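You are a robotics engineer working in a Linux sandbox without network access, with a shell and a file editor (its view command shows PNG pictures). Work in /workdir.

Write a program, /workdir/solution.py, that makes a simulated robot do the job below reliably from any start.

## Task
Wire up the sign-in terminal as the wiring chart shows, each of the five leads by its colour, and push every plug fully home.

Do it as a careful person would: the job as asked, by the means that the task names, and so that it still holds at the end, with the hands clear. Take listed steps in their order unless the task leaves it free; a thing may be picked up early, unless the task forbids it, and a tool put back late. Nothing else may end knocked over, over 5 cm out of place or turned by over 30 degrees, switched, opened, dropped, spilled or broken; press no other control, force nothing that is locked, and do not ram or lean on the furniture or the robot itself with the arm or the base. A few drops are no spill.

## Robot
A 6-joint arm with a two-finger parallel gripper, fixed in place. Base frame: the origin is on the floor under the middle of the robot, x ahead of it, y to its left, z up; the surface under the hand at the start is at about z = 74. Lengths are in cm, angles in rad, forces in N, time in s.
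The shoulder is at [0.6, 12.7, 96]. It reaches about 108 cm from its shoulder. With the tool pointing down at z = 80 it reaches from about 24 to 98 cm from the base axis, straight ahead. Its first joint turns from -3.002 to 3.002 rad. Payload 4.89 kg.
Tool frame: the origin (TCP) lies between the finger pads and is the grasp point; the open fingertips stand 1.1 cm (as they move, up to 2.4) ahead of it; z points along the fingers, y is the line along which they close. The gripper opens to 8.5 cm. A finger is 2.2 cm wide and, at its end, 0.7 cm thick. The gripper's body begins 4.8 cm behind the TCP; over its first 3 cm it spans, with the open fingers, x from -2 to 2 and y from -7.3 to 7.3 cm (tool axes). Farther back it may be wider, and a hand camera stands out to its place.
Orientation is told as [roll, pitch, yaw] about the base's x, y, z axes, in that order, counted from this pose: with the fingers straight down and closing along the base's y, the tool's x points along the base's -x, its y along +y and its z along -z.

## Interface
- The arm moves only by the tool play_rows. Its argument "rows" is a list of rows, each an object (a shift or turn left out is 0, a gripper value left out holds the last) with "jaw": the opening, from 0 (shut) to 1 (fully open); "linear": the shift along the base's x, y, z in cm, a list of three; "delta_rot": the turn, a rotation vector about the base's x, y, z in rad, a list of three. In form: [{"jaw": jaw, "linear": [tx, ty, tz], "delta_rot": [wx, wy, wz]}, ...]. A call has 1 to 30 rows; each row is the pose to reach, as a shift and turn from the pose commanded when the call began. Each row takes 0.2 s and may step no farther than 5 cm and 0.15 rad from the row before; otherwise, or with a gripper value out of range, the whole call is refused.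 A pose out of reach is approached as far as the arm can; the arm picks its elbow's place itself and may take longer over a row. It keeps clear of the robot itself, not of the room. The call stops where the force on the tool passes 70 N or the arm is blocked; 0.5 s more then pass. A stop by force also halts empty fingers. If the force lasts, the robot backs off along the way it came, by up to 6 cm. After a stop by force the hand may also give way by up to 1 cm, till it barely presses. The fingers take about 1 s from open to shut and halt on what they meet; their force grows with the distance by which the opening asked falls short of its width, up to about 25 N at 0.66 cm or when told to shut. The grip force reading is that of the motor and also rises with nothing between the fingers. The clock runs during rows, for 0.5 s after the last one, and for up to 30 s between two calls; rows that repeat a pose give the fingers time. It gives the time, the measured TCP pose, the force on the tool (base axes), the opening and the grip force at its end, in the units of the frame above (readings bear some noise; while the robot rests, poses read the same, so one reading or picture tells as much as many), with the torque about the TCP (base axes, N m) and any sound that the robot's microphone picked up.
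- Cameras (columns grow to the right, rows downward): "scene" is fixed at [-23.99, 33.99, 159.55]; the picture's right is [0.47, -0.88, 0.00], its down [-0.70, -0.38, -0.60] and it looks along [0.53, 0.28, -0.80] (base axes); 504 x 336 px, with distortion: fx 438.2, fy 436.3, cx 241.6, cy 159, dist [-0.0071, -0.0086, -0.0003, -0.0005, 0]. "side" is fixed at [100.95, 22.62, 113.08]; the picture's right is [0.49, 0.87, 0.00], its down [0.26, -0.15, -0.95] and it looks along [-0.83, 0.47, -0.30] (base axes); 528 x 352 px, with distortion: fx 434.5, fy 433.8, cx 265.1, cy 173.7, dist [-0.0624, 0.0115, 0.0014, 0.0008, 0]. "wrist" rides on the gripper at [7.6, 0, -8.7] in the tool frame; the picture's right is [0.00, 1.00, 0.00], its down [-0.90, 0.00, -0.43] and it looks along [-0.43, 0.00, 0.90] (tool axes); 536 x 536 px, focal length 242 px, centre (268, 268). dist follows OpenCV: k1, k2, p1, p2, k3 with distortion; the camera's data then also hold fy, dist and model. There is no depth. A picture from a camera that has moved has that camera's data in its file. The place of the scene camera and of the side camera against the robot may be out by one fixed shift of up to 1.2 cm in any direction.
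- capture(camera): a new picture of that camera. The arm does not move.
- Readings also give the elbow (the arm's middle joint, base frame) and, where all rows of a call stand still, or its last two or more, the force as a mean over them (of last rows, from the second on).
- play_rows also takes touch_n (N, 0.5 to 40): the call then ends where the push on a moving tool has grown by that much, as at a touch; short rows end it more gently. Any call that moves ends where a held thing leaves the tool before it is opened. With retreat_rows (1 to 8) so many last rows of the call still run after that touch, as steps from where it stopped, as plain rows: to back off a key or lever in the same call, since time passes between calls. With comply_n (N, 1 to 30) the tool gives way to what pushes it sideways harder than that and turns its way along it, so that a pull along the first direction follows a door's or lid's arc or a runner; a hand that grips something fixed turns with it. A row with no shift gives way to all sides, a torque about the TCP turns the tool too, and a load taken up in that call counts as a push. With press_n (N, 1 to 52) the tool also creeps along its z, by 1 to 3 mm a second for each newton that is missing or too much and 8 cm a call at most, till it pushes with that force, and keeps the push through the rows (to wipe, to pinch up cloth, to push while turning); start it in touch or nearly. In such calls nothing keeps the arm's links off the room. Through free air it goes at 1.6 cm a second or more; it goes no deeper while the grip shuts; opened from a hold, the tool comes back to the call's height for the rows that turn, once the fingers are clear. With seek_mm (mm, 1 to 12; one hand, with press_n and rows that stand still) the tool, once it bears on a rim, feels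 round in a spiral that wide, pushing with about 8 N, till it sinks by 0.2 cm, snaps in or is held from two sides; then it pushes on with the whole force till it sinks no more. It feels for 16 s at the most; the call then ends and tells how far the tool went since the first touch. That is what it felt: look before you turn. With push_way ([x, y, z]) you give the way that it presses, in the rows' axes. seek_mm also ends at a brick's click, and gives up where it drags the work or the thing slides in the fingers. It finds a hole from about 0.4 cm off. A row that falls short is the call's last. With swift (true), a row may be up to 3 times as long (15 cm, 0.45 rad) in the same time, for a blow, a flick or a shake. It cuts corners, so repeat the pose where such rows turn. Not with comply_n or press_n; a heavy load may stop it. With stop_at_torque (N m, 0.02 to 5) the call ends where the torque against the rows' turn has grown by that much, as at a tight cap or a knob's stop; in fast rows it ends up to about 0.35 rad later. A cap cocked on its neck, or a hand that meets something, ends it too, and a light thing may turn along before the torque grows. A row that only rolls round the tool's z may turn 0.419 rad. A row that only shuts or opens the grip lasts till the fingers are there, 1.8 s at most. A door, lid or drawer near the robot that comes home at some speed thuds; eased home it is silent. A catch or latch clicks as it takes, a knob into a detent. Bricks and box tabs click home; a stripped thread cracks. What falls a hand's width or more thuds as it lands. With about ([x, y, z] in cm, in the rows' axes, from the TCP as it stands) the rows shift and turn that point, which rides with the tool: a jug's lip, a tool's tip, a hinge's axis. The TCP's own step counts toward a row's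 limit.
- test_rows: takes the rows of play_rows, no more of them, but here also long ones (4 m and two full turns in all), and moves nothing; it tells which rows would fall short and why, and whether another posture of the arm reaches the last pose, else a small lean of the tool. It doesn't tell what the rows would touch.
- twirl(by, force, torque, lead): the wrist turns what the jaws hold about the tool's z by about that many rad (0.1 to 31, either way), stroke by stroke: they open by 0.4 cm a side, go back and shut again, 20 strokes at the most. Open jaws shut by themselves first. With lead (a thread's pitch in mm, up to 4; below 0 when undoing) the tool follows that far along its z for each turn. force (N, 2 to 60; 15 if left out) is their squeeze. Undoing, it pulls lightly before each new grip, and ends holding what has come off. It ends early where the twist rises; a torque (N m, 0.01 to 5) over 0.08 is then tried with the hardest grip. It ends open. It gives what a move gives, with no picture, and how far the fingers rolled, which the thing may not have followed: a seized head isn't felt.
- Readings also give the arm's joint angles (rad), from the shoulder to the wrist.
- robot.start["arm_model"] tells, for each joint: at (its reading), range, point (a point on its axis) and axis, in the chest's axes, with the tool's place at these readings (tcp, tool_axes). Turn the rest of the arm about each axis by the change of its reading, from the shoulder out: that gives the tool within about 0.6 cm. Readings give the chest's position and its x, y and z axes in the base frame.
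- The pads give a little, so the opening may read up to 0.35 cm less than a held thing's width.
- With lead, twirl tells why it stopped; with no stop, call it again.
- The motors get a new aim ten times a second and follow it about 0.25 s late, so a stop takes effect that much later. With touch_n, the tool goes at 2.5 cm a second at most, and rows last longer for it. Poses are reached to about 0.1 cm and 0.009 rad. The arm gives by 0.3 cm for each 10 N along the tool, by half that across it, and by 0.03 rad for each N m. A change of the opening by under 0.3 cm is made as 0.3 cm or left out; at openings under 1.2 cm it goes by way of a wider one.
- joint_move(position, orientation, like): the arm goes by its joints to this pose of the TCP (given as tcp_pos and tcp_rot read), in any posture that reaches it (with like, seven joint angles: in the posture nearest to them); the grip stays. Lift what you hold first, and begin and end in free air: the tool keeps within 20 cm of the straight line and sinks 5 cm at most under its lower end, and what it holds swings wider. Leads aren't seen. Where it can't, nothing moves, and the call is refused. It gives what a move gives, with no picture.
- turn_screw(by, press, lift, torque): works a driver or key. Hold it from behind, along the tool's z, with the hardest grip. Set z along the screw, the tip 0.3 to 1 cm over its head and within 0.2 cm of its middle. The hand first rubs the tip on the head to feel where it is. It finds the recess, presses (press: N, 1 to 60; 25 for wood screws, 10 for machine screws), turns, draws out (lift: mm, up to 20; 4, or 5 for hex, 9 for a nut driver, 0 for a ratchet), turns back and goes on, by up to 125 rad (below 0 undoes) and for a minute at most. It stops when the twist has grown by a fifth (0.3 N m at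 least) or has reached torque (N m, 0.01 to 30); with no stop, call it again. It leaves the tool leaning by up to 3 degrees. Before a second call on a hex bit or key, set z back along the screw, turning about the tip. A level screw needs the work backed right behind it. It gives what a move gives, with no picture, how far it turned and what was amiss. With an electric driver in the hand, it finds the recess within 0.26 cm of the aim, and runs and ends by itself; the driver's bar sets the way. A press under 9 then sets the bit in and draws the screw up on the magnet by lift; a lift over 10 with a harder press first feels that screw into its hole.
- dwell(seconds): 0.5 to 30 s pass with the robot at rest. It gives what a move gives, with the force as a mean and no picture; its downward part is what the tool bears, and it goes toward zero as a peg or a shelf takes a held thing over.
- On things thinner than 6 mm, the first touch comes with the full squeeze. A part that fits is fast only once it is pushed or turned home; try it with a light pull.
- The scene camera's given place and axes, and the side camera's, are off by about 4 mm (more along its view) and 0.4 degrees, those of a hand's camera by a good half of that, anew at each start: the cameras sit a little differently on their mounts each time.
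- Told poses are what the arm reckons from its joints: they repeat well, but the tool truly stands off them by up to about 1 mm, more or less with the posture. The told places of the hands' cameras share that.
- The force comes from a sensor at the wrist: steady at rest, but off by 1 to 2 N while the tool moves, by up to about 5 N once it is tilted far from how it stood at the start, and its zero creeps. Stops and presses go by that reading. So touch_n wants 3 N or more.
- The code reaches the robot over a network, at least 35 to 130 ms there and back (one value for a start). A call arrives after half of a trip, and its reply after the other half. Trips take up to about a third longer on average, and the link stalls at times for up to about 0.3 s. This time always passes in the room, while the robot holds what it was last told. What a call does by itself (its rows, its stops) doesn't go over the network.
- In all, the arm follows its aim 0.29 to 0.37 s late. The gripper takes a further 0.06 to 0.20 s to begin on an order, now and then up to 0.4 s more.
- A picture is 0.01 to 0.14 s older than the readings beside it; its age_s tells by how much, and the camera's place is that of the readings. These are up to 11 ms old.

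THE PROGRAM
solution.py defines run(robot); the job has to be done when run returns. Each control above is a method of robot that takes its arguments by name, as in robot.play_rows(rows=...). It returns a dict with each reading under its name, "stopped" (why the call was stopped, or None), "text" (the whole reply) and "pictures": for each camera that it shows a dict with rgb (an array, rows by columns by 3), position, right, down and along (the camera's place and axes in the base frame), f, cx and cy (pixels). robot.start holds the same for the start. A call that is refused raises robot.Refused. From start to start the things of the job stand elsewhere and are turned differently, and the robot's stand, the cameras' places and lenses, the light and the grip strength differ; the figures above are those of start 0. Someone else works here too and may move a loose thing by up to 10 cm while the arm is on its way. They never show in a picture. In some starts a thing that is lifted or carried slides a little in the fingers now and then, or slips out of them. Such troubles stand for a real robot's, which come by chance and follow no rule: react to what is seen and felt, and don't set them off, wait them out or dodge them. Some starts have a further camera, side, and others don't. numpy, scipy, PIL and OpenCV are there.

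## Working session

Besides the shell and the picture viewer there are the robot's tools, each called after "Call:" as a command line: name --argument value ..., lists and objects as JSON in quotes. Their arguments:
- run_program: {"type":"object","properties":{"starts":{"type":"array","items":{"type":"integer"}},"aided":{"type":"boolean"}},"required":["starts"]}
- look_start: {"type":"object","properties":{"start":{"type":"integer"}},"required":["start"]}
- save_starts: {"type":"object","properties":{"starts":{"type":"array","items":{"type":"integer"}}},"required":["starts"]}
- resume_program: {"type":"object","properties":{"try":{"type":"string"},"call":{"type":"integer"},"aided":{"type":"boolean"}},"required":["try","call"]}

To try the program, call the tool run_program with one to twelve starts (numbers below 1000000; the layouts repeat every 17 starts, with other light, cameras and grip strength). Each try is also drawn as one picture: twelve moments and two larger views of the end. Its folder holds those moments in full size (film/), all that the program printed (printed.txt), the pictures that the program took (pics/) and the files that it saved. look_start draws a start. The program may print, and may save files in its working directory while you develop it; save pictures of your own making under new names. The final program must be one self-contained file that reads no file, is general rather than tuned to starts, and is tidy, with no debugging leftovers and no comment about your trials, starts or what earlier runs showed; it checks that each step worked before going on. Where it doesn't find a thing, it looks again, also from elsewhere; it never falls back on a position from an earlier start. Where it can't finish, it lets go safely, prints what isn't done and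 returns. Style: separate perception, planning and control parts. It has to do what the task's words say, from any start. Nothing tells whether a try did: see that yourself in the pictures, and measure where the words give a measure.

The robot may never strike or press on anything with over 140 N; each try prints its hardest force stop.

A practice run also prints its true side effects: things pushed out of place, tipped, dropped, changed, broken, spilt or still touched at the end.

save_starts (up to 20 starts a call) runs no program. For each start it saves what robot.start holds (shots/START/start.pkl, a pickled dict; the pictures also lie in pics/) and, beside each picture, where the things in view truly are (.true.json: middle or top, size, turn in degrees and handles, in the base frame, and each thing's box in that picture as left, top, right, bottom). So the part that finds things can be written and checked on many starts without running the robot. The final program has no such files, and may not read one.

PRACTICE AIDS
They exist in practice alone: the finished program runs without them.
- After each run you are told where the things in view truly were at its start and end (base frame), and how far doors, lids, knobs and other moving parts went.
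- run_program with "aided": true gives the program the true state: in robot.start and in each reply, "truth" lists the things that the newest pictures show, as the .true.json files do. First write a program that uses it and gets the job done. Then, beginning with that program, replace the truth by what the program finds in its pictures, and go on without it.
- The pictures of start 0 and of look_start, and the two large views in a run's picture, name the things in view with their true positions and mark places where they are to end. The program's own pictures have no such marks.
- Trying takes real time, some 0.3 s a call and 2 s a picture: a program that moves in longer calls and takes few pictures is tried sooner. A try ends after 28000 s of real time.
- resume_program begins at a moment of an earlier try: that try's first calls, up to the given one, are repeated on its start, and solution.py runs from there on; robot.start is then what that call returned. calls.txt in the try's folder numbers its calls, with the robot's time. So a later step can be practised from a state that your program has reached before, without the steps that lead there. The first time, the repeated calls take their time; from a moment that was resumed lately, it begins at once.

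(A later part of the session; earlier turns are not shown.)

```bash
cd /workdir && cat src/p2_survey.py
```

```text
# ======================================================================================================================
# Perception: pictures and the hand camera's calibration
# ======================================================================================================================

@dataclass(frozen=True)
class Sheet:
    """A grid on a plane, as a picture shows it: the first cell's place, the ways across and down, the cell size."""
    corner: np.ndarray
    across: np.ndarray
    down: np.ndarray
    shape: tuple
    cell: float

    @classmethod
    def around(cls, centre, across, down, width, height, cell):
        return cls(centre - across * width / 2 - down * height / 2, across, down,
                   (round(height / cell) + 1, round(width / cell) + 1), cell)

    def point(self, column, row):
        return self.corner + self.cell * (np.multiply.outer(column, self.across) + np.multiply.outer(row, self.down))

    def index(self, points):
        return (np.asarray(points) - self.corner) @ np.array([self.across, self.down]).T / self.cell

    @cached_property
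    def points(self):
        return self.point(*np.meshgrid(np.arange(self.shape[1]), np.arange(self.shape[0])))


class View:
    """A picture with its pinhole camera. `mount` corrects the camera's told place and axes."""

    def __init__(self, shot, mount=np.zeros(6), tool=None, opening=FULL_OPENING):
        told = np.array([shot['right'], shot['down'], shot['along']]).T
        self.shot, self.tool, self.opening = shot, tool, opening
        self.rgb = np.asarray(shot['rgb'])
        self.centre = shot['position'] + told @ mount[:3]
        self.axes = told @ Rotation.from_rotvec(mount[3:]).as_matrix()
        self.focal, self.middle = shot['f'], np.array([shot['cx'], shot['cy']]) - 0.5

    def remounted(self, mount):
        return View(self.shot, mount, self.tool, self.opening)

    def project(self, points):
        local = (np.asarray(points) - self.centre) @ self.axes
        return self.middle + self.focal * local[..., :2] / np.maximum(local[..., 2:], 0.3)

    def rays(self, pixels):
        slope = (np.asarray(pixels, float) - self.middle) / self.focal
        return unit(np.concatenate([slope, np.ones_like(slope[..., :1])], -1) @ self.axes.T)

    def at_height(self, pixels, height):
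        """Where the pixels' rays meet a level plane; far away for rays that do not."""
        rays = self.rays(pixels)
        return self.centre + rays * (self.centre[2] - height) / np.maximum(-rays[..., 2:], 1e-3)

    def sample(self, image, points, interpolation=cv2.INTER_LINEAR):
        """The values of an image of this view at a grid of points, 0 outside of the picture."""
        return cv2.remap(image, self.project(points).astype(np.float32), None, interpolation)

    def silhouette(self, parts, margin=0):
        """The mask of convex parts, each given by its corners."""
        mask = np.zeros(self.rgb.shape[:2], np.uint8)
        for corners in parts:
            cv2.fillConvexPoly(mask, cv2.convexHull(self.project(corners).round().astype(np.int32)), 1)
        return cv2.dilate(mask, np.ones((2 * margin + 1,) * 2, np.uint8)) > 0

    @cached_property
    def pixels(self):
        return np.stack(np.meshgrid(np.arange(self.rgb.shape[1]), np.arange(self.rgb.shape[0])), -1)

    @cached_property
    def grey(self):
        return self.rgb.astype(np.float32).mean(2)

    @cached_property
    def gripper(self):
        return [self.tool.to_base(part) for part in gripper_parts(self.opening)]

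    @cached_property
    def unhidden(self):
        """1 where the gripper is not in the way."""
        return (~self.silhouette(self.gripper, margin=5)).astype(np.uint8)

    @cached_property
    def features(self):
        large = cv2.resize(self.grey.astype(np.uint8), None, fx=2, fy=2, interpolation=cv2.INTER_CUBIC)
        mask = cv2.resize(self.unhidden, None, fx=2, fy=2, interpolation=cv2.INTER_NEAREST)
        points, descriptors = cv2.SIFT_create(1500, contrastThreshold=0.02).detectAndCompute(large, mask)
        return np.array([point.pt for point in points]).reshape(-1, 2) / 2 - 0.375, descriptors


def match_features(first, second):
    """The pixels of the two views that show the same spots."""
    (points_a, descriptors_a), (points_b, descriptors_b) = first.features, second.features
    pairs = []
    if min(len(points_a), len(points_b)) >= 2:
        pairs = [(best.queryIdx, best.trainIdx) for best, other in
                 cv2.BFMatcher().knnMatch(descriptors_a, descriptors_b, k=2) if best.distance < 0.7 * other.distance]
    pairs = np.array(pairs, int).reshape(-1, 2)
    return points_a[pairs[:, 0]], points_b[pairs[:, 1]]


def epipolar_errors(first, second, pixels_a, pixels_b):
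    """By how many pixels the rays through matched pixels miss each other."""
    rays_a, rays_b, base = first.rays(pixels_a), second.rays(pixels_b), second.centre - first.centre
    normal_a, normal_b = np.cross(base, rays_a), np.cross(base, rays_b)
    return first.focal * (normal_a * rays_b).sum(1) / np.sqrt((normal_a ** 2).sum(1) + (normal_b ** 2).sum(1))


def calibrate_mount(views):
    """The correction of the camera's mount that makes the views agree best, or None if they do not fix it."""
    matches = []
    for i, j in itertools.combinations(range(len(views)), 2):
        if length(views[i].centre - views[j].centre) > 3:
            pixels_a, pixels_b = match_features(views[i], views[j])
            plausible = np.abs(epipolar_errors(views[i], views[j], pixels_a, pixels_b)) < 8
            matches.append((i, j, pixels_a[plausible], pixels_b[plausible]))

    def errors(mount):
        cameras = [view.remounted(mount) for view in views]
        return np.concatenate([epipolar_errors(cameras[i], cameras[j], a, b) for i, j, a, b in matches])

    if sum(len(match[2]) for match in matches) < 300:
        return None
    rough = least_squares(errors, np.zeros(6), loss='soft_l1', x_scale='jac').x
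    fit = least_squares(errors, rough, loss='cauchy', f_scale=0.3, x_scale='jac')
    return fit.x if np.median(np.abs(fit.fun)) < 0.5 and np.abs(fit.x[:3]).max() < 1.2 else None


def meeting_point(centres, rays, weights):
    """The point nearest to several rays."""
    across = (np.eye(3) - rays[:, :, None] * rays[:, None, :]) * np.asarray(weights)[:, None, None]
    return np.linalg.solve(across.sum(0), np.einsum('nij,nj->i', across, centres))


# ======================================================================================================================
# Perception: lettering, ports and the wiring chart
# ======================================================================================================================

LETTER_WIDTHS = {' ': 0.278, 'I': 0.278, '-': 0.333, 'M': 0.833, 'W': 0.944, **dict.fromkeys('FLT', 0.611),
                 **dict.fromkeys('EPSVXY', 0.667), **dict.fromkeys('ABCDHKNRU', 0.722), **dict.fromkeys('GO', 0.778)}
DRAWING_SIZE = 60


@lru_cache(None)
def draw_text(text):
    """Centred lines of bold sans-serif capitals, white on black, with DRAWING_SIZE pixels to the em."""
    lines = text.split('\n')
    spans = [sum(LETTER_WIDTHS[letter] for letter in line) for line in lines]
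    width, height = max(spans) + 0.5, 1.08 * len(lines) + 0.1
    canvas = np.zeros((round(height * DRAWING_SIZE), round(width * DRAWING_SIZE)), np.uint8)
    for number, (line, span) in enumerate(zip(lines, spans)):
        left = (width - span) / 2
        for letter in line:
            glyph = cv2.putText(np.zeros((160, 160), np.uint8), letter, (10, 130), cv2.FONT_HERSHEY_SIMPLEX, 5, 1)
            strokes = np.argwhere(glyph).astype(float)
            if len(strokes):
                strokes = (strokes - (strokes.min(0) + strokes.max(0)) / 2) / np.maximum(np.ptp(strokes, axis=0), 1)
                extent = (0.58, LETTER_WIDTHS[letter] - (0.15 if letter in 'ATVWXY' else 0.24))
                middle = (0.59 + 1.08 * number, left + LETTER_WIDTHS[letter] / 2)
                canvas[tuple(((strokes * extent + middle) * DRAWING_SIZE).round().astype(int).T)] = 1
            left += LETTER_WIDTHS[letter]
    return cv2.dilate(canvas, cv2.getStructuringElement(cv2.MORPH_ELLIPSE, (9, 9))).astype(np.float32)


def text_patterns(text, smallest, largest, cell):
    """The text at type sizes from smallest to largest."""
    sizes = np.geomspace(smallest, largest, round(np.log(largest / smallest) / 0.04) + 1)
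    return [cv2.GaussianBlur(cv2.resize(draw_text(text), None, fx=scale, fy=scale, interpolation=cv2.INTER_AREA),
                             (0, 0), 0.8) for scale in sizes / cell / DRAWING_SIZE]


def socket_patterns(kind, cell):
    """A socket with its bright rim, as it looks on a light, a grey and a black front."""
    x, y = np.abs(np.meshgrid(np.arange(-25, 26) * cell, np.arange(-19, 20) * cell))
    half_width, half_height = np.array(kind.socket) / 2
    outside = np.hypot(x, y) - half_width if kind.is_round else np.maximum(x - half_width, y - half_height)
    hole, with_rim = (np.clip(0.5 - (outside - rim) / cell, 0, 1) for rim in (0, 0.08))
    return [cv2.GaussianBlur((front * (1 - with_rim) + with_rim - hole).astype(np.float32), (0, 0), 0.06 / cell)
            for front in (1.2, 0.5, 0.1)]


def best_match(image, seen, patterns, either_sign=True):
    """The best correlation of a pattern with the seen part of an image, and the column and row of its middle."""
    best = (0.0, 0.0, 0.0)
    for pattern in patterns:
        if pattern.shape[0] + 2 > image.shape[0] or pattern.shape[1] + 2 > image.shape[1]:
            continue
        scores = cv2.matchTemplate(image, pattern, cv2.TM_CCOEFF_NORMED)
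        whole = cv2.erode(seen, np.ones(pattern.shape, np.uint8), anchor=(0, 0))[:scores.shape[0], :scores.shape[1]]
        scores = (np.abs(scores) if either_sign else scores) * whole
        row, column = np.add(np.unravel_index(scores[1:-1, 1:-1].argmax(), scores[1:-1, 1:-1].shape), 1)
        if scores[row, column] > best[0]:
            offsets = [np.clip((after - before) / (2 * max(2 * peak - before - after, 1e-6)), -0.5, 0.5)
                       for before, peak, after in (scores[row, column - 1:column + 2], scores[row - 1:row + 2, column])]
            best = (scores[row, column], column + offsets[0] + (pattern.shape[1] - 1) / 2,
                    row + offsets[1] + (pattern.shape[0] - 1) / 2)
    return best


def sight(view, sheet, patterns, either_sign=True):
    """The best match on a sheet as one view shows it: its score and its place."""
    seen = view.sample(view.unhidden, sheet.points, cv2.INTER_NEAREST)
    score, column, row = best_match(view.sample(view.grey, sheet.points), seen, patterns, either_sign)
    return score, sheet.point(column, row)


def locate(views, sheet, patterns, slack, least_score, either_sign=True):
    """Triangulate a pattern that lies parallel to a sheet and near it. Gives its place (or None) and its score."""
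    sightings = [(view.centre, *sight(view, sheet, patterns, either_sign)) for view in views]
    sightings = [sighting for sighting in sightings if sighting[1] > least_score]
    if len(sightings) < 2:
        return None, 0.0
    centres, scores, places = (np.array(column) for column in zip(*sightings))
    rays, weights = unit(places - centres), scores ** 4 / ((places - centres) ** 2).sum(1)
    best = np.zeros(len(rays), bool)
    for pair in map(list, itertools.combinations(range(len(rays)), 2)):
        if rays[pair[0]] @ rays[pair[1]] < 0.985:
            point = meeting_point(centres[pair], rays[pair], weights[pair])
            agree = length(np.cross(rays, point - centres)) < slack
            near = abs((point - sheet.corner) @ np.cross(sheet.across, sheet.down)) < 10 * slack
            if near and agree[pair].all() and weights[agree].sum() > weights[best].sum():
                best = agree
    if not best.any():
        return None, 0.0
    return meeting_point(centres[best], rays[best], weights[best]), np.sort(scores[best])[-2:].mean()


def class_of(colour):
    return 1 + COLOURS.index(colour)


def colour_classes(rgb, least_saturation):
    """For each pixel of a white-balanced image, the class_of its hue; 0 where it is not colourful."""
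    hue, saturation, value = cv2.split(cv2.cvtColor(rgb.astype(np.float32), cv2.COLOR_RGB2HSV))
    classes = np.zeros(hue.shape, np.uint8)
    colourful = (saturation > least_saturation) & (saturation * value > 0.07)
    for colour, (middle, play) in HUES.items():
        classes[colourful & (np.abs((hue - middle + 180) % 360 - 180) < play)] = class_of(colour)
    return classes


def colourful_spot(view):
    """Roughly where a fixed camera sees the leads on the table, or None."""
    classes = colour_classes(view.rgb / np.median(view.rgb, axis=(0, 1)), 0.4)
    patches = [view.pixels[classes == class_of(colour)] for colour in HUES]
    spots = [np.median(view.at_height(patch, ROUGH_TABLE_HEIGHT), axis=0) for patch in patches if len(patch) > 20]
    return np.median(spots, axis=0) if spots else None


def find_terminal(view):
    """A rough Row from the title on the terminal's top, or None."""
    def search(centre, headings, width, height, cell):
        patterns = text_patterns(TERMINAL_TITLE, 2.13, 2.13, cell)
        sheets = [Sheet.around(centre, level(heading - np.pi / 2), -level(heading), width, height, cell)
                  for heading in headings]
        return sorted(((*sight(view, sheet, patterns, either_sign=False), heading)
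                       for sheet, heading in zip(sheets, headings)), key=lambda hit: -hit[0])

    middle = view.at_height(view.middle * [1, 0.7], ROUGH_TABLE_HEIGHT + TERMINAL_HEIGHT)
    rough = search(middle, np.radians(np.arange(-180, 180, 2)), 100, 100, 0.22)[:8]
    score, place, heading = max((search(place, heading + np.radians(np.arange(-3, 3.1, 0.5)), 25, 7, 0.15)[0]
                                 for _, place, heading in rough), key=lambda hit: hit[0])
    if score < 0.58:
        return None
    return Row(place - TITLE_SETBACK * level(heading) - TERMINAL_HEIGHT * UP, heading)


def find_sockets(views, row, guesses):
    """The places of sockets of one kind near the guesses (None for one that is not found), and that kind."""
    def search(guess, kind):
        nearest = sorted(views, key=lambda view: length(view.centre - guess))[:4]
        sheet = Sheet.around(guess, row.right, -UP, 3.6, 2.8, 0.04)
        return locate(nearest, sheet, socket_patterns(kind, sheet.cell), 0.12, 0.45, either_sign=False)

    finds = {kind: [search(guess, kind) for guess in guesses] for kind in KINDS}
    kind = max(KINDS, key=lambda kind: sum(score for _, score in finds[kind]))
    return [place for place, _ in finds[kind]], kind


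def find_station(views, row, wiring):
    """The Station with the two ports of each chart line, or None unless all of them are found."""
    front = Sheet.around(row.point(0, 0, LABEL_HEIGHT), row.right, -UP, 2 * TERMINAL_HALF_WIDTH + 3, 4, 0.07)
    tops = Sheet.around(row.point(0, 4, TERMINAL_HEIGHT), row.right, -row.inward, 110, 14, 0.1)
    high_views = [view for view in views if view.centre[2] > row.table + 18]
    marks = {}
    for label, _, device in wiring:
        marks[label], _ = locate(views, front, text_patterns(label, 0.85, 1.2, front.cell), 0.2, 0.65)
        marks[device], _ = locate(high_views, tops, text_patterns(device.replace(' ', '\n'), 0.8, 2.3, tops.cell),
                                  0.3, 0.68)
    if any(mark is None for mark in marks.values()):
        return None
    _, depth, height = np.median(row.coordinates([marks[label] for label, _, _ in wiring]), axis=0)
    row = Row(row.point(0, depth, height - LABEL_HEIGHT), row.heading)
    ports = []
    for label, colour, device in wiring:
        spots = row.coordinates([marks[label], marks[device]])
        places, kind = find_sockets(views, row, [row.point(right, 0, PORT_HEIGHT) for right, _, _ in spots])
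        ports += [Port(name, place, kind, max(spot[2], TERMINAL_HEIGHT), colour)
                  for name, place, spot in zip((label, device), places, spots)]
    if any(port.position is None for port in ports):
        return None
    right, depth, height = row.coordinates([port.position for port in ports]).T
    slope, offset = np.polyfit(right, depth, 1)
    if np.diff(np.sort(right)).min() < 2 or np.ptp(depth - slope * right) > 0.4 or np.ptp(height) > 0.4:
        return None
    row = Row(row.point(0, offset, np.median(height) - PORT_HEIGHT), row.heading + np.arctan(slope))
    return Station(row, [ports[index] for index in right.argsort()])


def find_chart(views, row):
    """A sheet on the upright board behind the terminal, or None."""
    points = []
    for first, second in itertools.combinations(views, 2):
        pixels_a, pixels_b = match_features(first, second)
        good = np.abs(epipolar_errors(first, second, pixels_a, pixels_b)) < 0.8
        pairs = np.stack([first.rays(pixels_a[good]), second.rays(pixels_b[good])], 1)
        points += [meeting_point(np.array([first.centre, second.centre]), rays, (1, 1))
                   for rays in pairs if rays[0] @ rays[1] < 0.995]
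    points = np.array(points).reshape(-1, 3)
    right, depth, height = row.coordinates(points).T
    points = points[(np.abs(right) < 50) & (depth > 0) & (depth < 45) & (height > 8.5) & (height < 40)]
    if len(points) < 20:
        return None
    corners = points[np.random.default_rng(0).integers(len(points), size=(3, 200))]
    normals = np.cross(corners[1] - corners[0], corners[2] - corners[0])
    on_board = max((np.abs((points - corner) @ unit(normal)) < 0.4 for corner, normal in zip(corners[0], normals)
                    if length(normal) > 1), key=np.sum)
    middle = points[on_board].mean(0)
    normal = np.linalg.svd(points[on_board] - middle, full_matrices=False)[2][2]
    normal *= np.sign(normal @ row.inward)
    across = unit(np.cross(normal, UP))
    return Sheet.around(middle, across, np.cross(normal, across), 60, 36, 0.12)


def find_bars(view, sheet):
    """The chart's bar of each of the COLOURS as its left end and its right end, or None unless all are found."""
    rgb = view.sample(view.rgb, sheet.points).astype(np.float32)
    seen = view.sample(view.unhidden, sheet.points, cv2.INTER_NEAREST)
    rows, columns = sheet.shape
    rgb /= np.maximum(np.median(rgb[rows // 3:-rows // 3, columns // 3:-columns // 3], axis=(0, 1)), 1)
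    classes = colour_classes(rgb, 0.24)
    paper = cv2.morphologyEx(rgb.max(2), cv2.MORPH_CLOSE, np.ones((round(1.5 / sheet.cell), 1), np.uint8))
    classes[(classes == 0) & (rgb.max(2) < 0.6 * paper)] = class_of('black')
    bars = []
    for colour in COLOURS:
        long_runs = cv2.morphologyEx((classes == class_of(colour)) * seen, cv2.MORPH_OPEN,
                                     np.ones((1, round(5 / sheet.cell)), np.uint8))
        _, _, boxes, middles = cv2.connectedComponentsWithStats(long_runs)
        if len(boxes) < 2:
            return None
        largest = 1 + boxes[1:, cv2.CC_STAT_AREA].argmax()
        left, _, width, _, _ = boxes[largest]
        bars.append([sheet.point(column, middles[largest, 1]) for column in (left, left + width)])
    return np.array(bars)


def read_chart(view, sheet):
    """The chart's lines as (terminal label, colour, device name), or None if this view does not show them clearly."""
    def read_column(words, bar_ends, side, width):
        boxes = [Sheet.around(end + side * width / 2 * sheet.across, sheet.across, sheet.down, width + 2, 4.2,
                              sheet.cell) for end in bar_ends]
        scores = np.array([[sight(view, box, text_patterns(word, 1.4, 2.6, sheet.cell))[0] for word in words]
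                           for box in boxes])
        rows, chosen = linear_sum_assignment(-scores)
        return [words[index] for index in chosen] if scores[rows, chosen].min() > 0.55 else None

    bars = find_bars(view, sheet)
    if bars is None:
        return None
    labels, devices = read_column(TERMINAL_LABELS, bars[:, 0], -1, 11), read_column(DEVICE_NAMES, bars[:, 1], 1, 15)
    return list(zip(labels, COLOURS, devices)) if labels and devices else None


def read_wiring(views, row):
    """The chart's lines from the first view that shows them clearly, or None."""
    sheet = find_chart(views, row)
    return sheet and next(filter(None, (read_chart(view, sheet) for view in views)), None)
```

```bash
cd /workdir && cat src/p4_plan.py
```

```text
# ======================================================================================================================
# Planning
# ======================================================================================================================

HOVER_HEIGHT = 6.0


class Arm:
    """The arm's kinematics, to tell which poses it reaches."""
    JOINT_MARGIN = 0.15

    def __init__(self, start):
        model, chest = start['arm_model'], np.array(start['chest axes'])
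        turning = np.any(model['axis'], axis=1)
        self.points = start['chest position'] + np.array(model['point'])[turning] @ chest
        self.axes = unit(np.array(model['axis'])[turning] @ chest)
        self.play = (np.array(model['range']).T - model['at']).T[turning] + (self.JOINT_MARGIN, -self.JOINT_MARGIN)
        self.start = Pose.of(start)

    def azimuth(self, position):
        x, y, _ = position - self.points[0]
        return np.arctan2(y, x)

    def turned_to(self, position, heading, lean=0.0, roll=0.0):
        """A pose with that turn of the heading which lies in the range of the wrist."""
        return Pose(position, nearest_turn(heading, self.azimuth(position) - 0.2), lean, roll)

    def forward(self, changes):
        """The tool's position and axes and the Jacobian, with the joints turned by so much from the start."""
        rotation, shift, points, axes = np.eye(3), np.zeros(3), [], []
        turns = Rotation.from_rotvec(self.axes * changes[:, None]).as_matrix()
        for point, axis, turn in zip(self.points, self.axes, turns):
            points.append(rotation @ point + shift)
            axes.append(rotation @ axis)
            rotation, shift = rotation @ turn, shift + rotation @ (point - turn @ point)
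        position = rotation @ self.start.position + shift
        return position, rotation @ self.start.axes, np.hstack([np.cross(axes, position - points), axes]).T

    def reaches(self, pose):
        swing = self.azimuth(pose.position) - self.azimuth(self.start.position)
        changes = np.array([swing, 0, 0, 0, 0, swing - pose.heading + self.start.heading])
        for _ in range(25):
            position, axes, jacobian = self.forward(changes)
            error = np.concatenate([pose.position - position, Rotation.from_matrix(pose.axes @ axes.T).as_rotvec()])
            if np.abs(error).max() < 0.003:
                return np.all((changes > self.play[:, 0]) & (changes < self.play[:, 1]))
            step = np.linalg.lstsq(jacobian, error, rcond=1e-5)[0]
            changes += step / max(1, np.abs(step).max() / 0.4)
        return False

    def within_reach(self, pose):
        """The pose, drawn in toward the base if the arm does not reach that far."""
        poses = (pose.shifted(-distance * level(self.azimuth(pose.position))) for distance in range(0, 24, 2))
        return next(filter(self.reaches, poses), pose)


@lru_cache(None)
def gripper_cloud(opening):
    """Points all over the gripper and its camera, in the tool frame."""
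    camera = CAMERA_IN_TOOL + cuboid((-2.5, 2.5), (-3, 3), (-3, 1.5))
    return np.concatenate([np.linspace(first, second, 7) for part in (*gripper_parts(opening), camera)
                           for first, second in itertools.combinations(part, 2)])


def gripper_at(pose, opening):
    return pose.to_base(gripper_cloud(round(opening, 1)))


@dataclass(frozen=True)
class Grip:
    """Where the fingers shut, and how far they are open when they come down."""
    pose: Pose
    opening: float


class PosePlanner:
    """Finds poses in which the gripper takes and places plugs and cables without meeting anything else."""
    LOW_GRIP, HIGH_GRIP = 0.12, 0.45  # the fingertips' height over the table; the high one passes over a cable
    PAD_SETBACK = 0.7
    CABLE_OPENING, CABLE_RELEASE, PLUG_RELEASE = 1.6, 4.0, 3.0
    CARRY_HEIGHT, STAND_OFF = 5.0, 9.0
    TOPPLE_ROLL = 0.9

    def __init__(self, arm, station):
        self.arm, self.station, self.row = arm, station, station.row

    def is_clear(self, pose, opening, plugs=()):
        """Whether the gripper can come straight down to this pose."""
        cloud = gripper_at(pose, opening)
        return (all(self.station.clearance(cloud + lift * UP) > 0.15 for lift in (0, 1, 2, 3))
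                and all(plug.clearance(cloud) > 0.1 for plug in plugs)
                and self.arm.reaches(pose) and self.arm.reaches(pose.shifted(HOVER_HEIGHT * UP)))

    def above_table(self, pose, opening, height):
        """The pose, raised until no part of the gripper is lower than this over the table while the fingers shut."""
        lowest = min(gripper_at(pose, width)[:, 2].min() for width in (opening, 1.0))
        return pose.shifted(max(self.row.table + height - lowest, 0) * UP)

    def pose_for(self, held, front):
        """The pose that has the held plug level, pointing into the boxes, with the front of its body at a place."""
        axes = attitude(self.row.heading, 0, 0) @ held.axes.T
        heading, dip, roll = Rotation.from_matrix(axes @ TOOL_DOWN.T).as_euler('ZYX')
        return self.arm.turned_to(front, heading, -dip, roll).placing(held.front, front)

    def stand_off(self, held, port):
        """The pose in which the held plug waits in front of its port."""
        return self.pose_for(held, port.position - self.STAND_OFF * self.row.inward
                             + (self.CARRY_HEIGHT - PORT_HEIGHT) * UP)

    def home_pose(self, held, port):
        """The pose in which the held plug is fully home, or None if the gripper does not get there."""
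        pose = self.pose_for(held, port.position)
        room = block_clearance(self.station.boxes, self.row.coordinates(gripper_at(pose, held.width + 0.8)))
        return pose if room > 0.05 and pose.lean < 0.75 and self.arm.reaches(pose) else None

    def resting_pose(self, held, port, overview):
        """A pose that lays the held plug down in the open in front of its port; askew if it has to tip over."""
        right = self.row.coordinates(port.position)[0]
        places = self.row.place(cuboid(right - np.sign(right) * np.arange(10), range(-20, -9), [held.height / 2 + 0.1]))
        place = places[np.minimum(overview.room(other_colours(port.colour), places), 3).argmax()]
        upright = self.pose_for(held, place + BODY_LENGTH / 2 * self.row.inward)
        for roll in () if held.fits_port else (-self.TOPPLE_ROLL, self.TOPPLE_ROLL):
            askew = replace(upright, roll=roll).placing(held.centre, place)
            askew = self.above_table(askew, self.PLUG_RELEASE, self.HIGH_GRIP)
            if self.is_clear(askew, self.PLUG_RELEASE):
                return askew
        return self.above_table(upright, self.PLUG_RELEASE, self.LOW_GRIP)

    def grip_at(self, plug, lean, gap, height):
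        """A grip on a plug's body that leans toward its tip, with a gap on either side and a height over the table."""
        opening = plug.width + 2 * gap
        pad_end = plug.place([BODY_LENGTH / 2 - self.PAD_SETBACK - PAD_HALF_WIDTH * np.cos(lean), 0,
                              self.LOW_GRIP - plug.height / 2 + PAD_HALF_WIDTH * np.sin(lean)])
        pose = self.arm.turned_to(pad_end, plug.heading, lean + plug.rise).placing(fingertip(plug.width) * UP, pad_end)
        return Grip(self.above_table(pose, opening, height), opening)

    def plug_grip(self, plug, port, cable_beside, others):
        """A grip with which a loose plug can be taken and put into the port, or None."""
        leans = (0.22, 0.33, 0.45, 0.55) if cable_beside else (0.33, 0.22, 0.45, 0.55, 0.62)
        for lean, gap in itertools.product(leans, (0.6, 0.35)):
            grip = self.grip_at(plug, lean, gap, self.HIGH_GRIP if cable_beside else self.LOW_GRIP)
            if self.is_clear(grip.pose, grip.opening, others) and self.home_pose(plug.held_at(grip.pose), port):
                return grip
        return None

    def seated_grip(self, plug):
        """A grip on a plug that stands in its port, wide enough for one that is askew; or None."""
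        grips = (self.grip_at(plug, lean, 0.9, 0) for lean in (0.33, 0.45, 0.55, 0.62))
        return next((grip for grip in grips if self.is_clear(grip.pose, grip.opening)), None)

    def cable_grip(self, place, heading, end, plugs):
        """A grip on a cable that runs along this heading, facing the lead's end if it can; or None."""
        heading += np.pi * (level(heading) @ (end - place) < 0)
        for turn, tilt, lean in itertools.product((0, np.pi), (0, 0.15), (0, 0.15)):
            roll = tilt * np.sign(level(heading + turn + np.pi / 2) @ self.row.inward)
            pose = self.arm.turned_to(place, heading + turn, lean, roll).placing(fingertip(1.0) * UP, place - 1.3 * UP)
            pose = self.above_table(pose, 1.0, 0.0)
            if self.is_clear(pose, self.CABLE_OPENING, plugs):
                return Grip(pose, self.CABLE_OPENING)
        return None


class DrawPlanner:
    """Plans how to draw a plug into the open by its cable, from near the boxes or from under other leads.

    Each place on the cable is weighed with each of the SHIFTS, so arrays run over the places, then over the shifts."""
    SHIFTS = np.array([distance * level(step * np.pi / 12) for distance in (7, 11, 16, 22) for step in range(24)])

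    def __init__(self, poses):
        self.poses, self.station, self.row = poses, poses.station, poses.row
        self.random = np.random.default_rng(0)
        self.places_tried = []

    def lead_end(self, overview, colour):
        """The best guess at a plug that is not in sight: the part of its lead farthest from the other end; or None."""
        points = overview.lead_points(colour)
        if not len(points):
            return None
        other_end, *_ = (*(plug.centre for plug in overview.plugs_of(colour)),
                         *(port.position for port in self.station.filled_ports(colour)),
                         points[cdist(points, points).sum(1).argmin()])
        along = overview.along_lead(colour, other_end, points)
        return points[np.where(along < 1.5 * CABLE_LENGTH, along, -along).argmax()]

    def place_on_lead(self, overview, colour, end):
        """Some place on a lead, a short way from its end."""
        points = overview.lead_points(colour)
        points = points[np.abs(length(points - end) - 13) < 8]
        return self.random.choice(points) if len(points) else end

    def landings(self, end, places, spans):
        """Where the lead's end comes to lie, trailing behind the fingers by its span of cable."""
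        landings = end
        for share in np.linspace(0, 1, 16):
            rope = landings - places - share * self.SHIFTS
            landings = landings - unit(rope) * np.maximum(length(rope) - spans, 0)[..., None]
        return landings

    def grip_costs(self, scores, places, spans, colour, overview):
        """Low for a place that is clearly seen, near the plug, apart from other leads and not tried before."""
        tried = sum(length((places - place)[..., :2]) < 2 for place in self.places_tried)
        bundled = overview.room(other_colours(colour), places) < 0.6
        return 5 * (1 - scores) + 0.15 * spans + 3 * bundled + 1.5 * tried

    def way_costs(self, places, landings, overview):
        """Low for a short way that keeps off the wired leads and takes the plug out from under them."""
        goals = places + self.SHIFTS
        hooks_wired, stays_under = (overview.room(self.station.wired, np.linspace(start, goals, 16)).min(0) < 1.2
                                    for start in (np.broadcast_to(places, goals.shape), landings))
        return 0.04 * length(self.SHIFTS) + 8 * hooks_wired + 3 * stays_under

    def landing_costs(self, end, landings, goals, colour, overview):
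        """Low where the plug ends in a new place, off the boxes and the other leads, and points toward the ports."""
        distance = self.row.distance(landings)
        return (np.maximum(6 - length(landings - end), 0)
                + np.maximum(10 - distance, 0) + 0.3 * np.maximum(distance - 24, 0)
                - np.minimum(overview.room(other_colours(colour), landings), 3.5)
                + 5 * np.maximum(0.1 - unit(landings - goals) @ self.row.inward, 0))

    def allowed(self, places, along, colour):
        """Which shifts stay in the work area and do not strain a plug that is in its port."""
        goals = places + self.SHIFTS
        right, inward, _ = np.moveaxis(self.row.coordinates(goals), -1, 0)
        allowed = (inward < -8) & (inward > -32) & (np.abs(right) < 42)
        for port in self.station.filled_ports(colour):
            slack = np.maximum(CABLE_LENGTH - 1.15 * along, length(places - port.position) - 1)
            allowed &= length(goals - port.position) < slack
        return allowed

    def plan(self, spots, end, colour, overview):
        """The grip at one of the spots on the cable and the pose to let go at, or None."""
        spots = [spot for spot in spots if length(spot[1] - end) > 4]
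        if not spots:
            return None
        scores, places, headings = (np.array(column)[:, None] for column in zip(*spots))
        along = overview.along_lead(colour, end, places[:, 0])[:, None]
        spans = np.minimum(along, 1.25 * length(places - end))
        landings, goals = self.landings(end, places, spans), places + self.SHIFTS
        costs = (self.grip_costs(scores, places, spans, colour, overview) + self.way_costs(places, landings, overview)
                 + self.landing_costs(end, landings, goals, colour, overview))
        costs += self.random.uniform(0, 0.4, costs.shape)
        costs[~self.allowed(places, along, colour)] = np.inf
        for spot in costs.min(1).argsort():
            grip = self.poses.cable_grip(places[spot, 0], headings[spot, 0], end, overview.plugs)
            for shift in costs[spot].argsort()[:10] if grip else ():
                before, after = end - places[spot, 0], landings[spot, shift] - goals[spot, shift]
                turn = np.clip(np.arctan2(np.cross(before, after)[2], before @ after), -1.2, 1.2)
                goal = replace(grip.pose.shifted(self.SHIFTS[shift]), heading=grip.pose.heading + turn)
                if np.isfinite(costs[spot, shift]) and self.poses.is_clear(goal, self.poses.CABLE_RELEASE):
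                    return grip, goal
        return None

    def record(self, place):
        self.places_tried.append(place)


class Action(Enum):
    CONNECT, DRAW = range(2)


@dataclass(frozen=True)
class Task:
    """A port and its loose plug (None if it is not in sight), to connect or first to draw into the open."""
    action: Action
    port: Port
    plug: Plug


class TaskPlanner:
    """Chooses what to do next. It keeps count of what has been tried on each lead since it last got a plug in."""

    def __init__(self, poses):
        self.poses, self.station, self.row = poses, poses.station, poses.row
        self.attempts = {colour: [] for colour in COLOURS}

    def record(self, task):
        colour = task.port.colour
        self.attempts[colour] = [] if task.port.filled else [*self.attempts[colour], task.action]

    def wants_clear_plug(self, colour):
        """Whether a plug under another lead is still to be drawn out, rather than taken as it lies."""
        return self.attempts[colour].count(Action.DRAW) < 4

    def grip_for(self, plug, port, lead_views, others):
        """A grip on a loose plug, or None if it is to be drawn into the open first."""
        covered, cable_beside = surroundings(lead_views, plug)
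        if (covered and self.wants_clear_plug(plug.colour)) or abs(plug.rise) > 0.4:
            return None
        return self.poses.plug_grip(plug, port, cable_beside, others)

    def lies_free(self, plug, port, overview):
        """Whether a plug can be picked, without lifting a wired lead that may then be carried along."""
        attempts, points = self.attempts[plug.colour], overview.lead_points(plug.colour)
        behind = points[(length(points - plug.centre) < 9) & ((points - plug.centre) @ plug.axes[:, 0] < 0)]
        under_wired = np.any(overview.room(self.station.wired, behind) < 0.4)
        if (under_wired and attempts.count(Action.DRAW) < 2) or attempts[-2:] == [Action.CONNECT] * 2:
            return False
        return self.grip_for(plug, port, overview.lead_views, overview.plugs_but(plug)) is not None

    def options(self, colour, overview):
        """The tasks that are open for a lead, each with its cost.

        A begun lead comes first, then the one nearest the boxes, before others hang over it; a stubborn one waits."""
        ports = self.station.open_ports(colour)
        plugs = sorted(overview.plugs_of(colour), key=lambda plug: plug.centre @ self.row.right)
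        distances = [self.row.distance(plug.centre) for plug in plugs]
        cost = 0.5 * np.mean(distances or [20]) if len(ports) == 2 else -10
        cost += 5 * max(len(self.attempts[colour]) - 2, 0)
        if len(plugs) < len(ports):
            yield cost + 10, Task(Action.DRAW, ports[0], None)
            if plugs and plugs[0].axes[:, 0] @ self.row.right > 0:
                ports.reverse()
        for plug, port, distance in zip(plugs, ports, distances):
            if self.lies_free(plug, port, overview):
                other_ends = [other.centre for other in plugs if other is not plug]
                stretch = length(other_ends[0] - port.position) if other_ends else 36
                yield cost + 0.5 * max(32 - stretch, 0) - 0.02 * stretch, Task(Action.CONNECT, port, plug)
            else:
                yield cost + (-2 if distance < 5.5 else 3), Task(Action.DRAW, port, plug)

    def next_task(self, overview):
        options = (option for colour in COLOURS for option in self.options(colour, overview))
        return min(options, key=lambda option: option[0])[1]
```

```bash
cd /workdir && cat src/p6_job.py
```

```text
# ======================================================================================================================
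# The job: looking
# ======================================================================================================================

# Viewpoints: the camera's row coordinates, then the tool's heading off the row's, its lean and its roll.
CHART_VIEWPOINTS = ((5, -15, 24, 0.0, 1.0, 0.0), (-7, -16, 22, -0.1, 1.05, 0.0))
STATION_VIEWPOINTS = ((-22, -16, 27, 0.3, 0.45, 0.0), (-36, -16, 26, -0.1, 0.45, 0.2), (-34, -17, 14, -0.3, 0.6, 0.0),
                      (-20, -17, 14, 0.35, 0.6, -0.25), (-7, -17, 13, -0.3, 0.65, 0.25), (7, -17, 13, 0.3, 0.65, -0.25),
                      (20, -17, 14, -0.35, 0.6, 0.25), (33, -17, 14, 0.2, 0.6, 0.0), (31, -17, 25, -0.1, 0.45, 0.0),
                      (17, -14, 27, -0.3, 0.3, 0.3), (0, -10, 38, 0.0, -0.15, 0.0))
TABLE_VIEWPOINTS = ((21, -22, 36, 0.0, 0.05, 0.0), (-21, -22, 36, 0.0, 0.05, 0.0))
FURTHER_VIEWPOINTS = ((-21, -31, 34, 0.0, -0.2, 0.0), (21, -31, 34, 0.0, -0.2, 0.0))
REST_VIEWPOINT = (0, -25, 30, 0.0, 0.3, 0.0)


class Scout:
    """Takes the hand camera round and tells what it finds. Where it misses something, it looks again from elsewhere."""
    SEARCH_HEIGHT, CLOSE_HEIGHT = 38.0, 21.0
    SEARCH_AZIMUTHS, SEARCH_RADIUS = (0.9, 1.6, 0.2, -0.6, -1.4), 60.0
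    SURVEY_OFFSETS = ((0, 0, 0), (4, -2, 1), (-4, 1, 2), (8, -4, 0))
    CABLE_HEIGHTS = (CABLE_RADIUS, 1.0, 1.8, 2.6)

    def __init__(self, hand, arm):
        self.hand, self.arm = hand, arm
        self.row = self.station = None

    def go_to(self, viewpoint):
        *coordinates, turn, lean, roll = viewpoint
        place = self.row.point(*coordinates)
        pose = self.arm.turned_to(place, self.row.heading + turn, lean, roll).placing(CAMERA_IN_TOOL, place)
        self.hand.travel(self.arm.within_reach(pose))

    def look_from(self, viewpoint):
        """A view from as near to the viewpoint as the hand gets."""
        self.go_to(viewpoint)
        return self.hand.look()

    def look_here(self):
        return LeadView(self.hand.look(), self.station)

    def look_at_leads(self, viewpoints):
        return [LeadView(self.look_from(viewpoint), self.station) for viewpoint in viewpoints]

    def look_closely(self, place, offsets=((-7, -10), (7, -10), (0, 0))):
        right, inward, _ = self.row.coordinates(place)
        return self.look_at_leads((right + across, min(inward + ahead, -3), self.CLOSE_HEIGHT, 0.0, 0.15, 0.0)
                                  for across, ahead in offsets)

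    def find_row(self, scene):
        """Find the terminal from above: over the leads as the fixed camera's view shows them, then all round."""
        height = ROUGH_TABLE_HEIGHT + self.SEARCH_HEIGHT
        places = [colourful_spot(scene), *(self.SEARCH_RADIUS * level(azimuth) for azimuth in self.SEARCH_AZIMUTHS)]
        self.hand.shift(max(height - self.hand.pose.position[2], 0) * UP, opening=FULL_OPENING)
        for place, turn in itertools.product((place for place in places if place is not None), (0, 0.7, -0.7)):
            place = np.array([*place[:2], height])
            self.hand.move(self.arm.within_reach(self.arm.turned_to(place, self.arm.azimuth(place) + turn, 0.3)))
            self.row = find_terminal(self.hand.look())
            if self.row:
                return
        raise JobError('the terminal is not in sight')

    def survey(self):
        """Calibrate the camera, read the chart and measure the ports."""
        def look_from_all(viewpoints):
            return [self.look_from(np.add(viewpoint, (*offset, 0, 0, 0))) for viewpoint in viewpoints]

        self.hand.travel(self.arm.turned_to(self.row.point(0, -10, self.SEARCH_HEIGHT), self.row.heading, 0.3))
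        chart_views, views, wiring = [], [], None
        for offset in self.SURVEY_OFFSETS:
            chart_views = chart_views if wiring else look_from_all(CHART_VIEWPOINTS)
            views += look_from_all(STATION_VIEWPOINTS)
            mount = calibrate_mount(chart_views + views[-len(STATION_VIEWPOINTS):])
            if mount is None:
                continue
            self.hand.mount = mount
            chart_views, views = ([view.remounted(mount) for view in group] for group in (chart_views, views))
            wiring = wiring or read_wiring(chart_views, self.row)
            self.station = wiring and find_station(chart_views + views, self.row, wiring)
            if self.station:
                self.row, self.hand.table = self.station.row, self.station.row.table
                return
        raise JobError('not all ports were found' if wiring else 'the chart could not be read')

    def look_over_table(self):
        """An Overview of the loose plugs and the leads."""
        overview = Overview(self.look_at_leads(TABLE_VIEWPOINTS), self.station)
        if overview.is_complete:
            return overview
        return Overview(overview.lead_views + self.look_at_leads(FURTHER_VIEWPOINTS), self.station)

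    def measure_lying(self, rough):
        """A loose plug as it is measured from close by (None if it is not found there), and the views of it."""
        lead_views = self.look_closely(rough.centre)
        sheet = Sheet.around(rough.centre, self.row.right, -self.row.inward, 12, 12, 0.1)
        guess = min(spot_plugs(lead_views, sheet, rough.colour, rough.kind), default=None,
                    key=lambda plug: length(plug.centre - rough.centre))
        return guess and fit_lying_plug(lead_views, guess), lead_views

    def still_lies(self, plug):
        """Whether a plug under the hand is still where it was measured."""
        now = fit_plug([self.look_here()], plug, LYING_SPREAD / 10, reaches=(0.3, 0.2))
        return now.support >= 0.5 and length(now.centre - plug.centre) < 0.25

    def measure_cable(self, place, colour):
        """The spots near a place where a lead's cable can be taken, on the table or hanging over it."""
        lead_views = self.look_closely(place)
        sheets = [level_sheet(self.row, place, height, 20, 16, 0.08) for height in self.CABLE_HEIGHTS]
        return [spot for sheet in sheets for spot in spot_cable(lead_views, sheet, colour)]

    def measure_seated(self, ports):
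        """The plugs in neighbouring ports, None for a port that shows no plug."""
        middle, plugs = np.mean([port.position for port in ports], axis=0), [None] * len(ports)
        for offsets in (((-3, -4), (3, -4)), ((-6, -9), (6, -9))):
            lead_views = self.look_closely(middle, offsets)
            for number, port in enumerate(ports):
                plug = plugs[number] or fit_seated_plug(lead_views, self.station.seated(port))
                plugs[number] = plug if plug.support >= 0.45 else None
            if all(plugs):
                break
        return plugs


# ======================================================================================================================
# The job: handling
# ======================================================================================================================

class Fitter:
    """Puts the plugs into their ports one by one, and checks each step before the next."""
    MOST_TASKS = 60
    MOST_STANDING_OUT, MOST_SKEW = 0.2, 0.07
    RIM_FORCES, LEAST_SUPPORTS = (12.0, 18.0), (0.7, 0.4)  # for the first and the second round at a port
    SEARCH_OFFSETS = ((0, 0), (0, -0.28), (0, 0.28), (0.24, -0.14), (-0.24, -0.14), (0.24, 0.14), (-0.24, 0.14),
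                      (0, -0.55), (0, 0.55))
    SEARCH_PITCHES = (0, -0.06, 0.06, -0.12, 0.12)

    def __init__(self, hand, arm, scout):
        self.hand, self.scout, self.station, self.row = hand, scout, scout.station, scout.row
        self.poses = PosePlanner(arm, self.station)
        self.draws, self.tasks = DrawPlanner(self.poses), TaskPlanner(self.poses)
        self.overview, self.reseated = None, set()

    def wire_up(self):
        for _ in range(self.MOST_TASKS):
            if self.station.open_ports():
                self.do_next_task()
            elif self.inspect():
                return
        raise JobError('too many attempts')

    def do_next_task(self):
        self.overview = self.scout.look_over_table()
        task = self.tasks.next_task(self.overview)
        if task.action is Action.CONNECT:
            task = self.connect(task)
        if task.action is Action.DRAW:
            self.draw_out(task.port.colour, task.plug)
        self.tasks.record(task)

    def inspect(self):
        """Look at every port, and reseat a plug that is not fully home. Tells whether all were right."""
        ports = self.station.ports
        plugs = [plug for pair in zip(ports[::2], ports[1::2]) for plug in self.scout.measure_seated(pair)]
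        faults = [(port, plug) for port, plug in zip(ports, plugs) if not (plug and self.is_home(plug, port))]
        for port, plug in faults:
            port.filled = False
            if plug:
                self.reseat(plug, port)
        return not faults

    def is_home(self, plug, port):
        """Whether a plug is fully in. If it leans again after reseating, that is only the pull of its cable."""
        is_straight = abs(plug.axes[:, 0] @ self.row.right) < self.MOST_SKEW
        return self.row.distance(plug.front) < self.MOST_STANDING_OUT and (is_straight or port in self.reseated)

    def connect(self, task):
        """Pick a loose plug and put it into its port. Gives the task, changed to DRAW if the plug is not free."""
        plug, lead_views = self.scout.measure_lying(task.plug)
        if not plug:
            return task
        grip = self.tasks.grip_for(plug, task.port, lead_views, self.overview.plugs_but(task.plug))
        if not grip or plug.support <= 0.6:
            return Task(Action.DRAW, task.port, plug)
        held = self.hand.hover_over(grip) and self.scout.still_lies(plug) and self.take(plug, grip)
        if not held:
            return task
        if carried := self.carry(held, grip, task.port):
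            self.plug_in(carried, task.port)
        elif self.hand.shut() and self.hand.holds(held):
            self.hand.put_back(grip)
            return Task(Action.DRAW, task.port, plug)
        else:
            self.hand.let_go()
        return task

    def take(self, plug, grip):
        """Shut the fingers on a plug. Gives it in the tool frame, or None after letting go again."""
        if self.hand.grasp(grip):
            plug = min(plug, plug.turned_over(), key=lambda lying: abs(lying.width - self.hand.opening))
            if self.hand.holds(plug):
                return plug.held_at(self.hand.pose)
        self.hand.let_go()
        return None

    def carry(self, held, grip, port):
        """Lift the held plug and bring it before its port. Gives it as it sits now, or None if it is not free."""
        if not self.hand.draw_towards(grip.pose.shifted(self.poses.CARRY_HEIGHT * UP)):
            return None
        lead_view = self.scout.look_here()
        if carries_other_lead(lead_view, held) and self.tasks.wants_clear_plug(held.colour):
            return None
        held = fit_held_plug(lead_view, held, self.LEAST_SUPPORTS[0])
        return held if self.hand.draw_towards(self.poses.stand_off(held, port)) else None

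    def plug_in(self, held, port):
        """Push the held plug home from in front of its port, and let go; lay it down if that fails."""
        for rim_force, least_support in zip(self.RIM_FORCES, self.LEAST_SUPPORTS) if held.fits_port else ():
            held = fit_held_plug(self.scout.look_here(), held, least_support)
            port.filled = self.insert(held, port, rim_force)
            if port.filled or not (self.hand.holds(held) and self.hand.move(self.poses.stand_off(held, port), step=1)):
                break
        if self.hand.holds_something and not port.filled:
            pose = self.poses.resting_pose(held, port, self.overview)
            if not self.hand.draw_towards(pose.shifted(3 * UP)):
                self.hand.set_down()
                return
            self.hand.feel_towards(pose)
        self.hand.let_go()

    def insert(self, held, port, rim_force):
        """Try round the port while the tip meets its rim, and other pitches while it jams. Tells whether it is home."""
        inward, seated, tip = self.row.inward, self.station.seated(port), held.kind.tip
        homes = [home for pitch in self.SEARCH_PITCHES if (home := self.poses.home_pose(held.pitched(pitch), port))]
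        offsets = [right * self.row.right + up * UP for right, up in self.SEARCH_OFFSETS]
        if not (homes and self.hand.draw_towards(homes[0].shifted(-(tip + 2) * inward))):
            return False
        while homes and offsets:
            in_line = self.hand.draw_towards(homes[0].shifted(offsets[0] - (tip + 0.4) * inward), step=0.4)
            outcome = self.hand.push(held, seated, rim_force) if in_line and self.hand.holds(held) else Push.FAILED
            if outcome is Push.HOME:
                return True
            self.hand.shift(-(0.5 if outcome is Push.ON_RIM else tip) * inward, step=0.25)
            if outcome is Push.FAILED:
                break
            (offsets if outcome is Push.ON_RIM else homes).pop(0)
        self.hand.shift(-2.5 * inward, step=0.4)
        return False

    def reseat(self, plug, port):
        """Take a plug out of its port and put it in anew. If it does not come out, the next inspection decides."""
        self.reseated.add(port)
        seated = self.station.seated(port)
        plug = replace(seated, centre=seated.centre - self.row.distance(plug.front) * self.row.inward)
        grip = self.poses.seated_grip(plug)
        held = grip and self.hand.hover_over(grip) and self.take(plug, grip)
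        if held and self.hand.shift(-3 * self.row.inward, step=0.4):
            self.hand.draw_towards(self.poses.stand_off(held, port))
            self.plug_in(held, port)
        else:
            self.hand.set_down()
            port.filled = True

    def draw_out(self, colour, plug):
        """Draw a plug into the open by its cable. The next look over the table tells how that came out."""
        overview = self.overview
        end = plug.centre if plug else self.draws.lead_end(overview, colour)
        if end is None:
            return
        rough = self.draws.plan(spot_cable(overview.lead_views, overview.sheet, colour), end, colour, overview)
        place = rough[0].pose.position if rough else self.draws.place_on_lead(overview, colour, end)
        plan = self.draws.plan(self.scout.measure_cable(place, colour), end, colour, overview)
        self.draws.record(plan[0].pose.position if plan else place)
        if not plan:
            return
        grip, goal = plan
        if not (self.hand.hover_over(grip) and self.hand.grasp(grip)):
            self.hand.let_go()
        elif self.hand.shift(1.5 * UP, step=1) and self.hand.draw_towards(goal.shifted(1.5 * UP)):
            self.hand.feel_towards(goal.shifted(0.4 * UP))
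            self.hand.let_go(self.poses.CABLE_RELEASE)
        else:
            self.hand.put_back(grip)


def run(robot):
    hand, arm = Hand(robot), Arm(robot.start)
    scout = Scout(hand, arm)
    try:
        scout.find_row(View(robot.start['pictures']['scene']))
        scout.survey()
        Fitter(hand, arm, scout).wire_up()
    except Exception as error:
        names = [port.name for port in scout.station.open_ports()] if scout.station else ['all']
        print(f'Not done: {error}. Ports without their plug: {", ".join(names) or "none, but not all are confirmed"}.')
        hand.set_down()
    if scout.row:
        scout.go_to(REST_VIEWPOINT)
```

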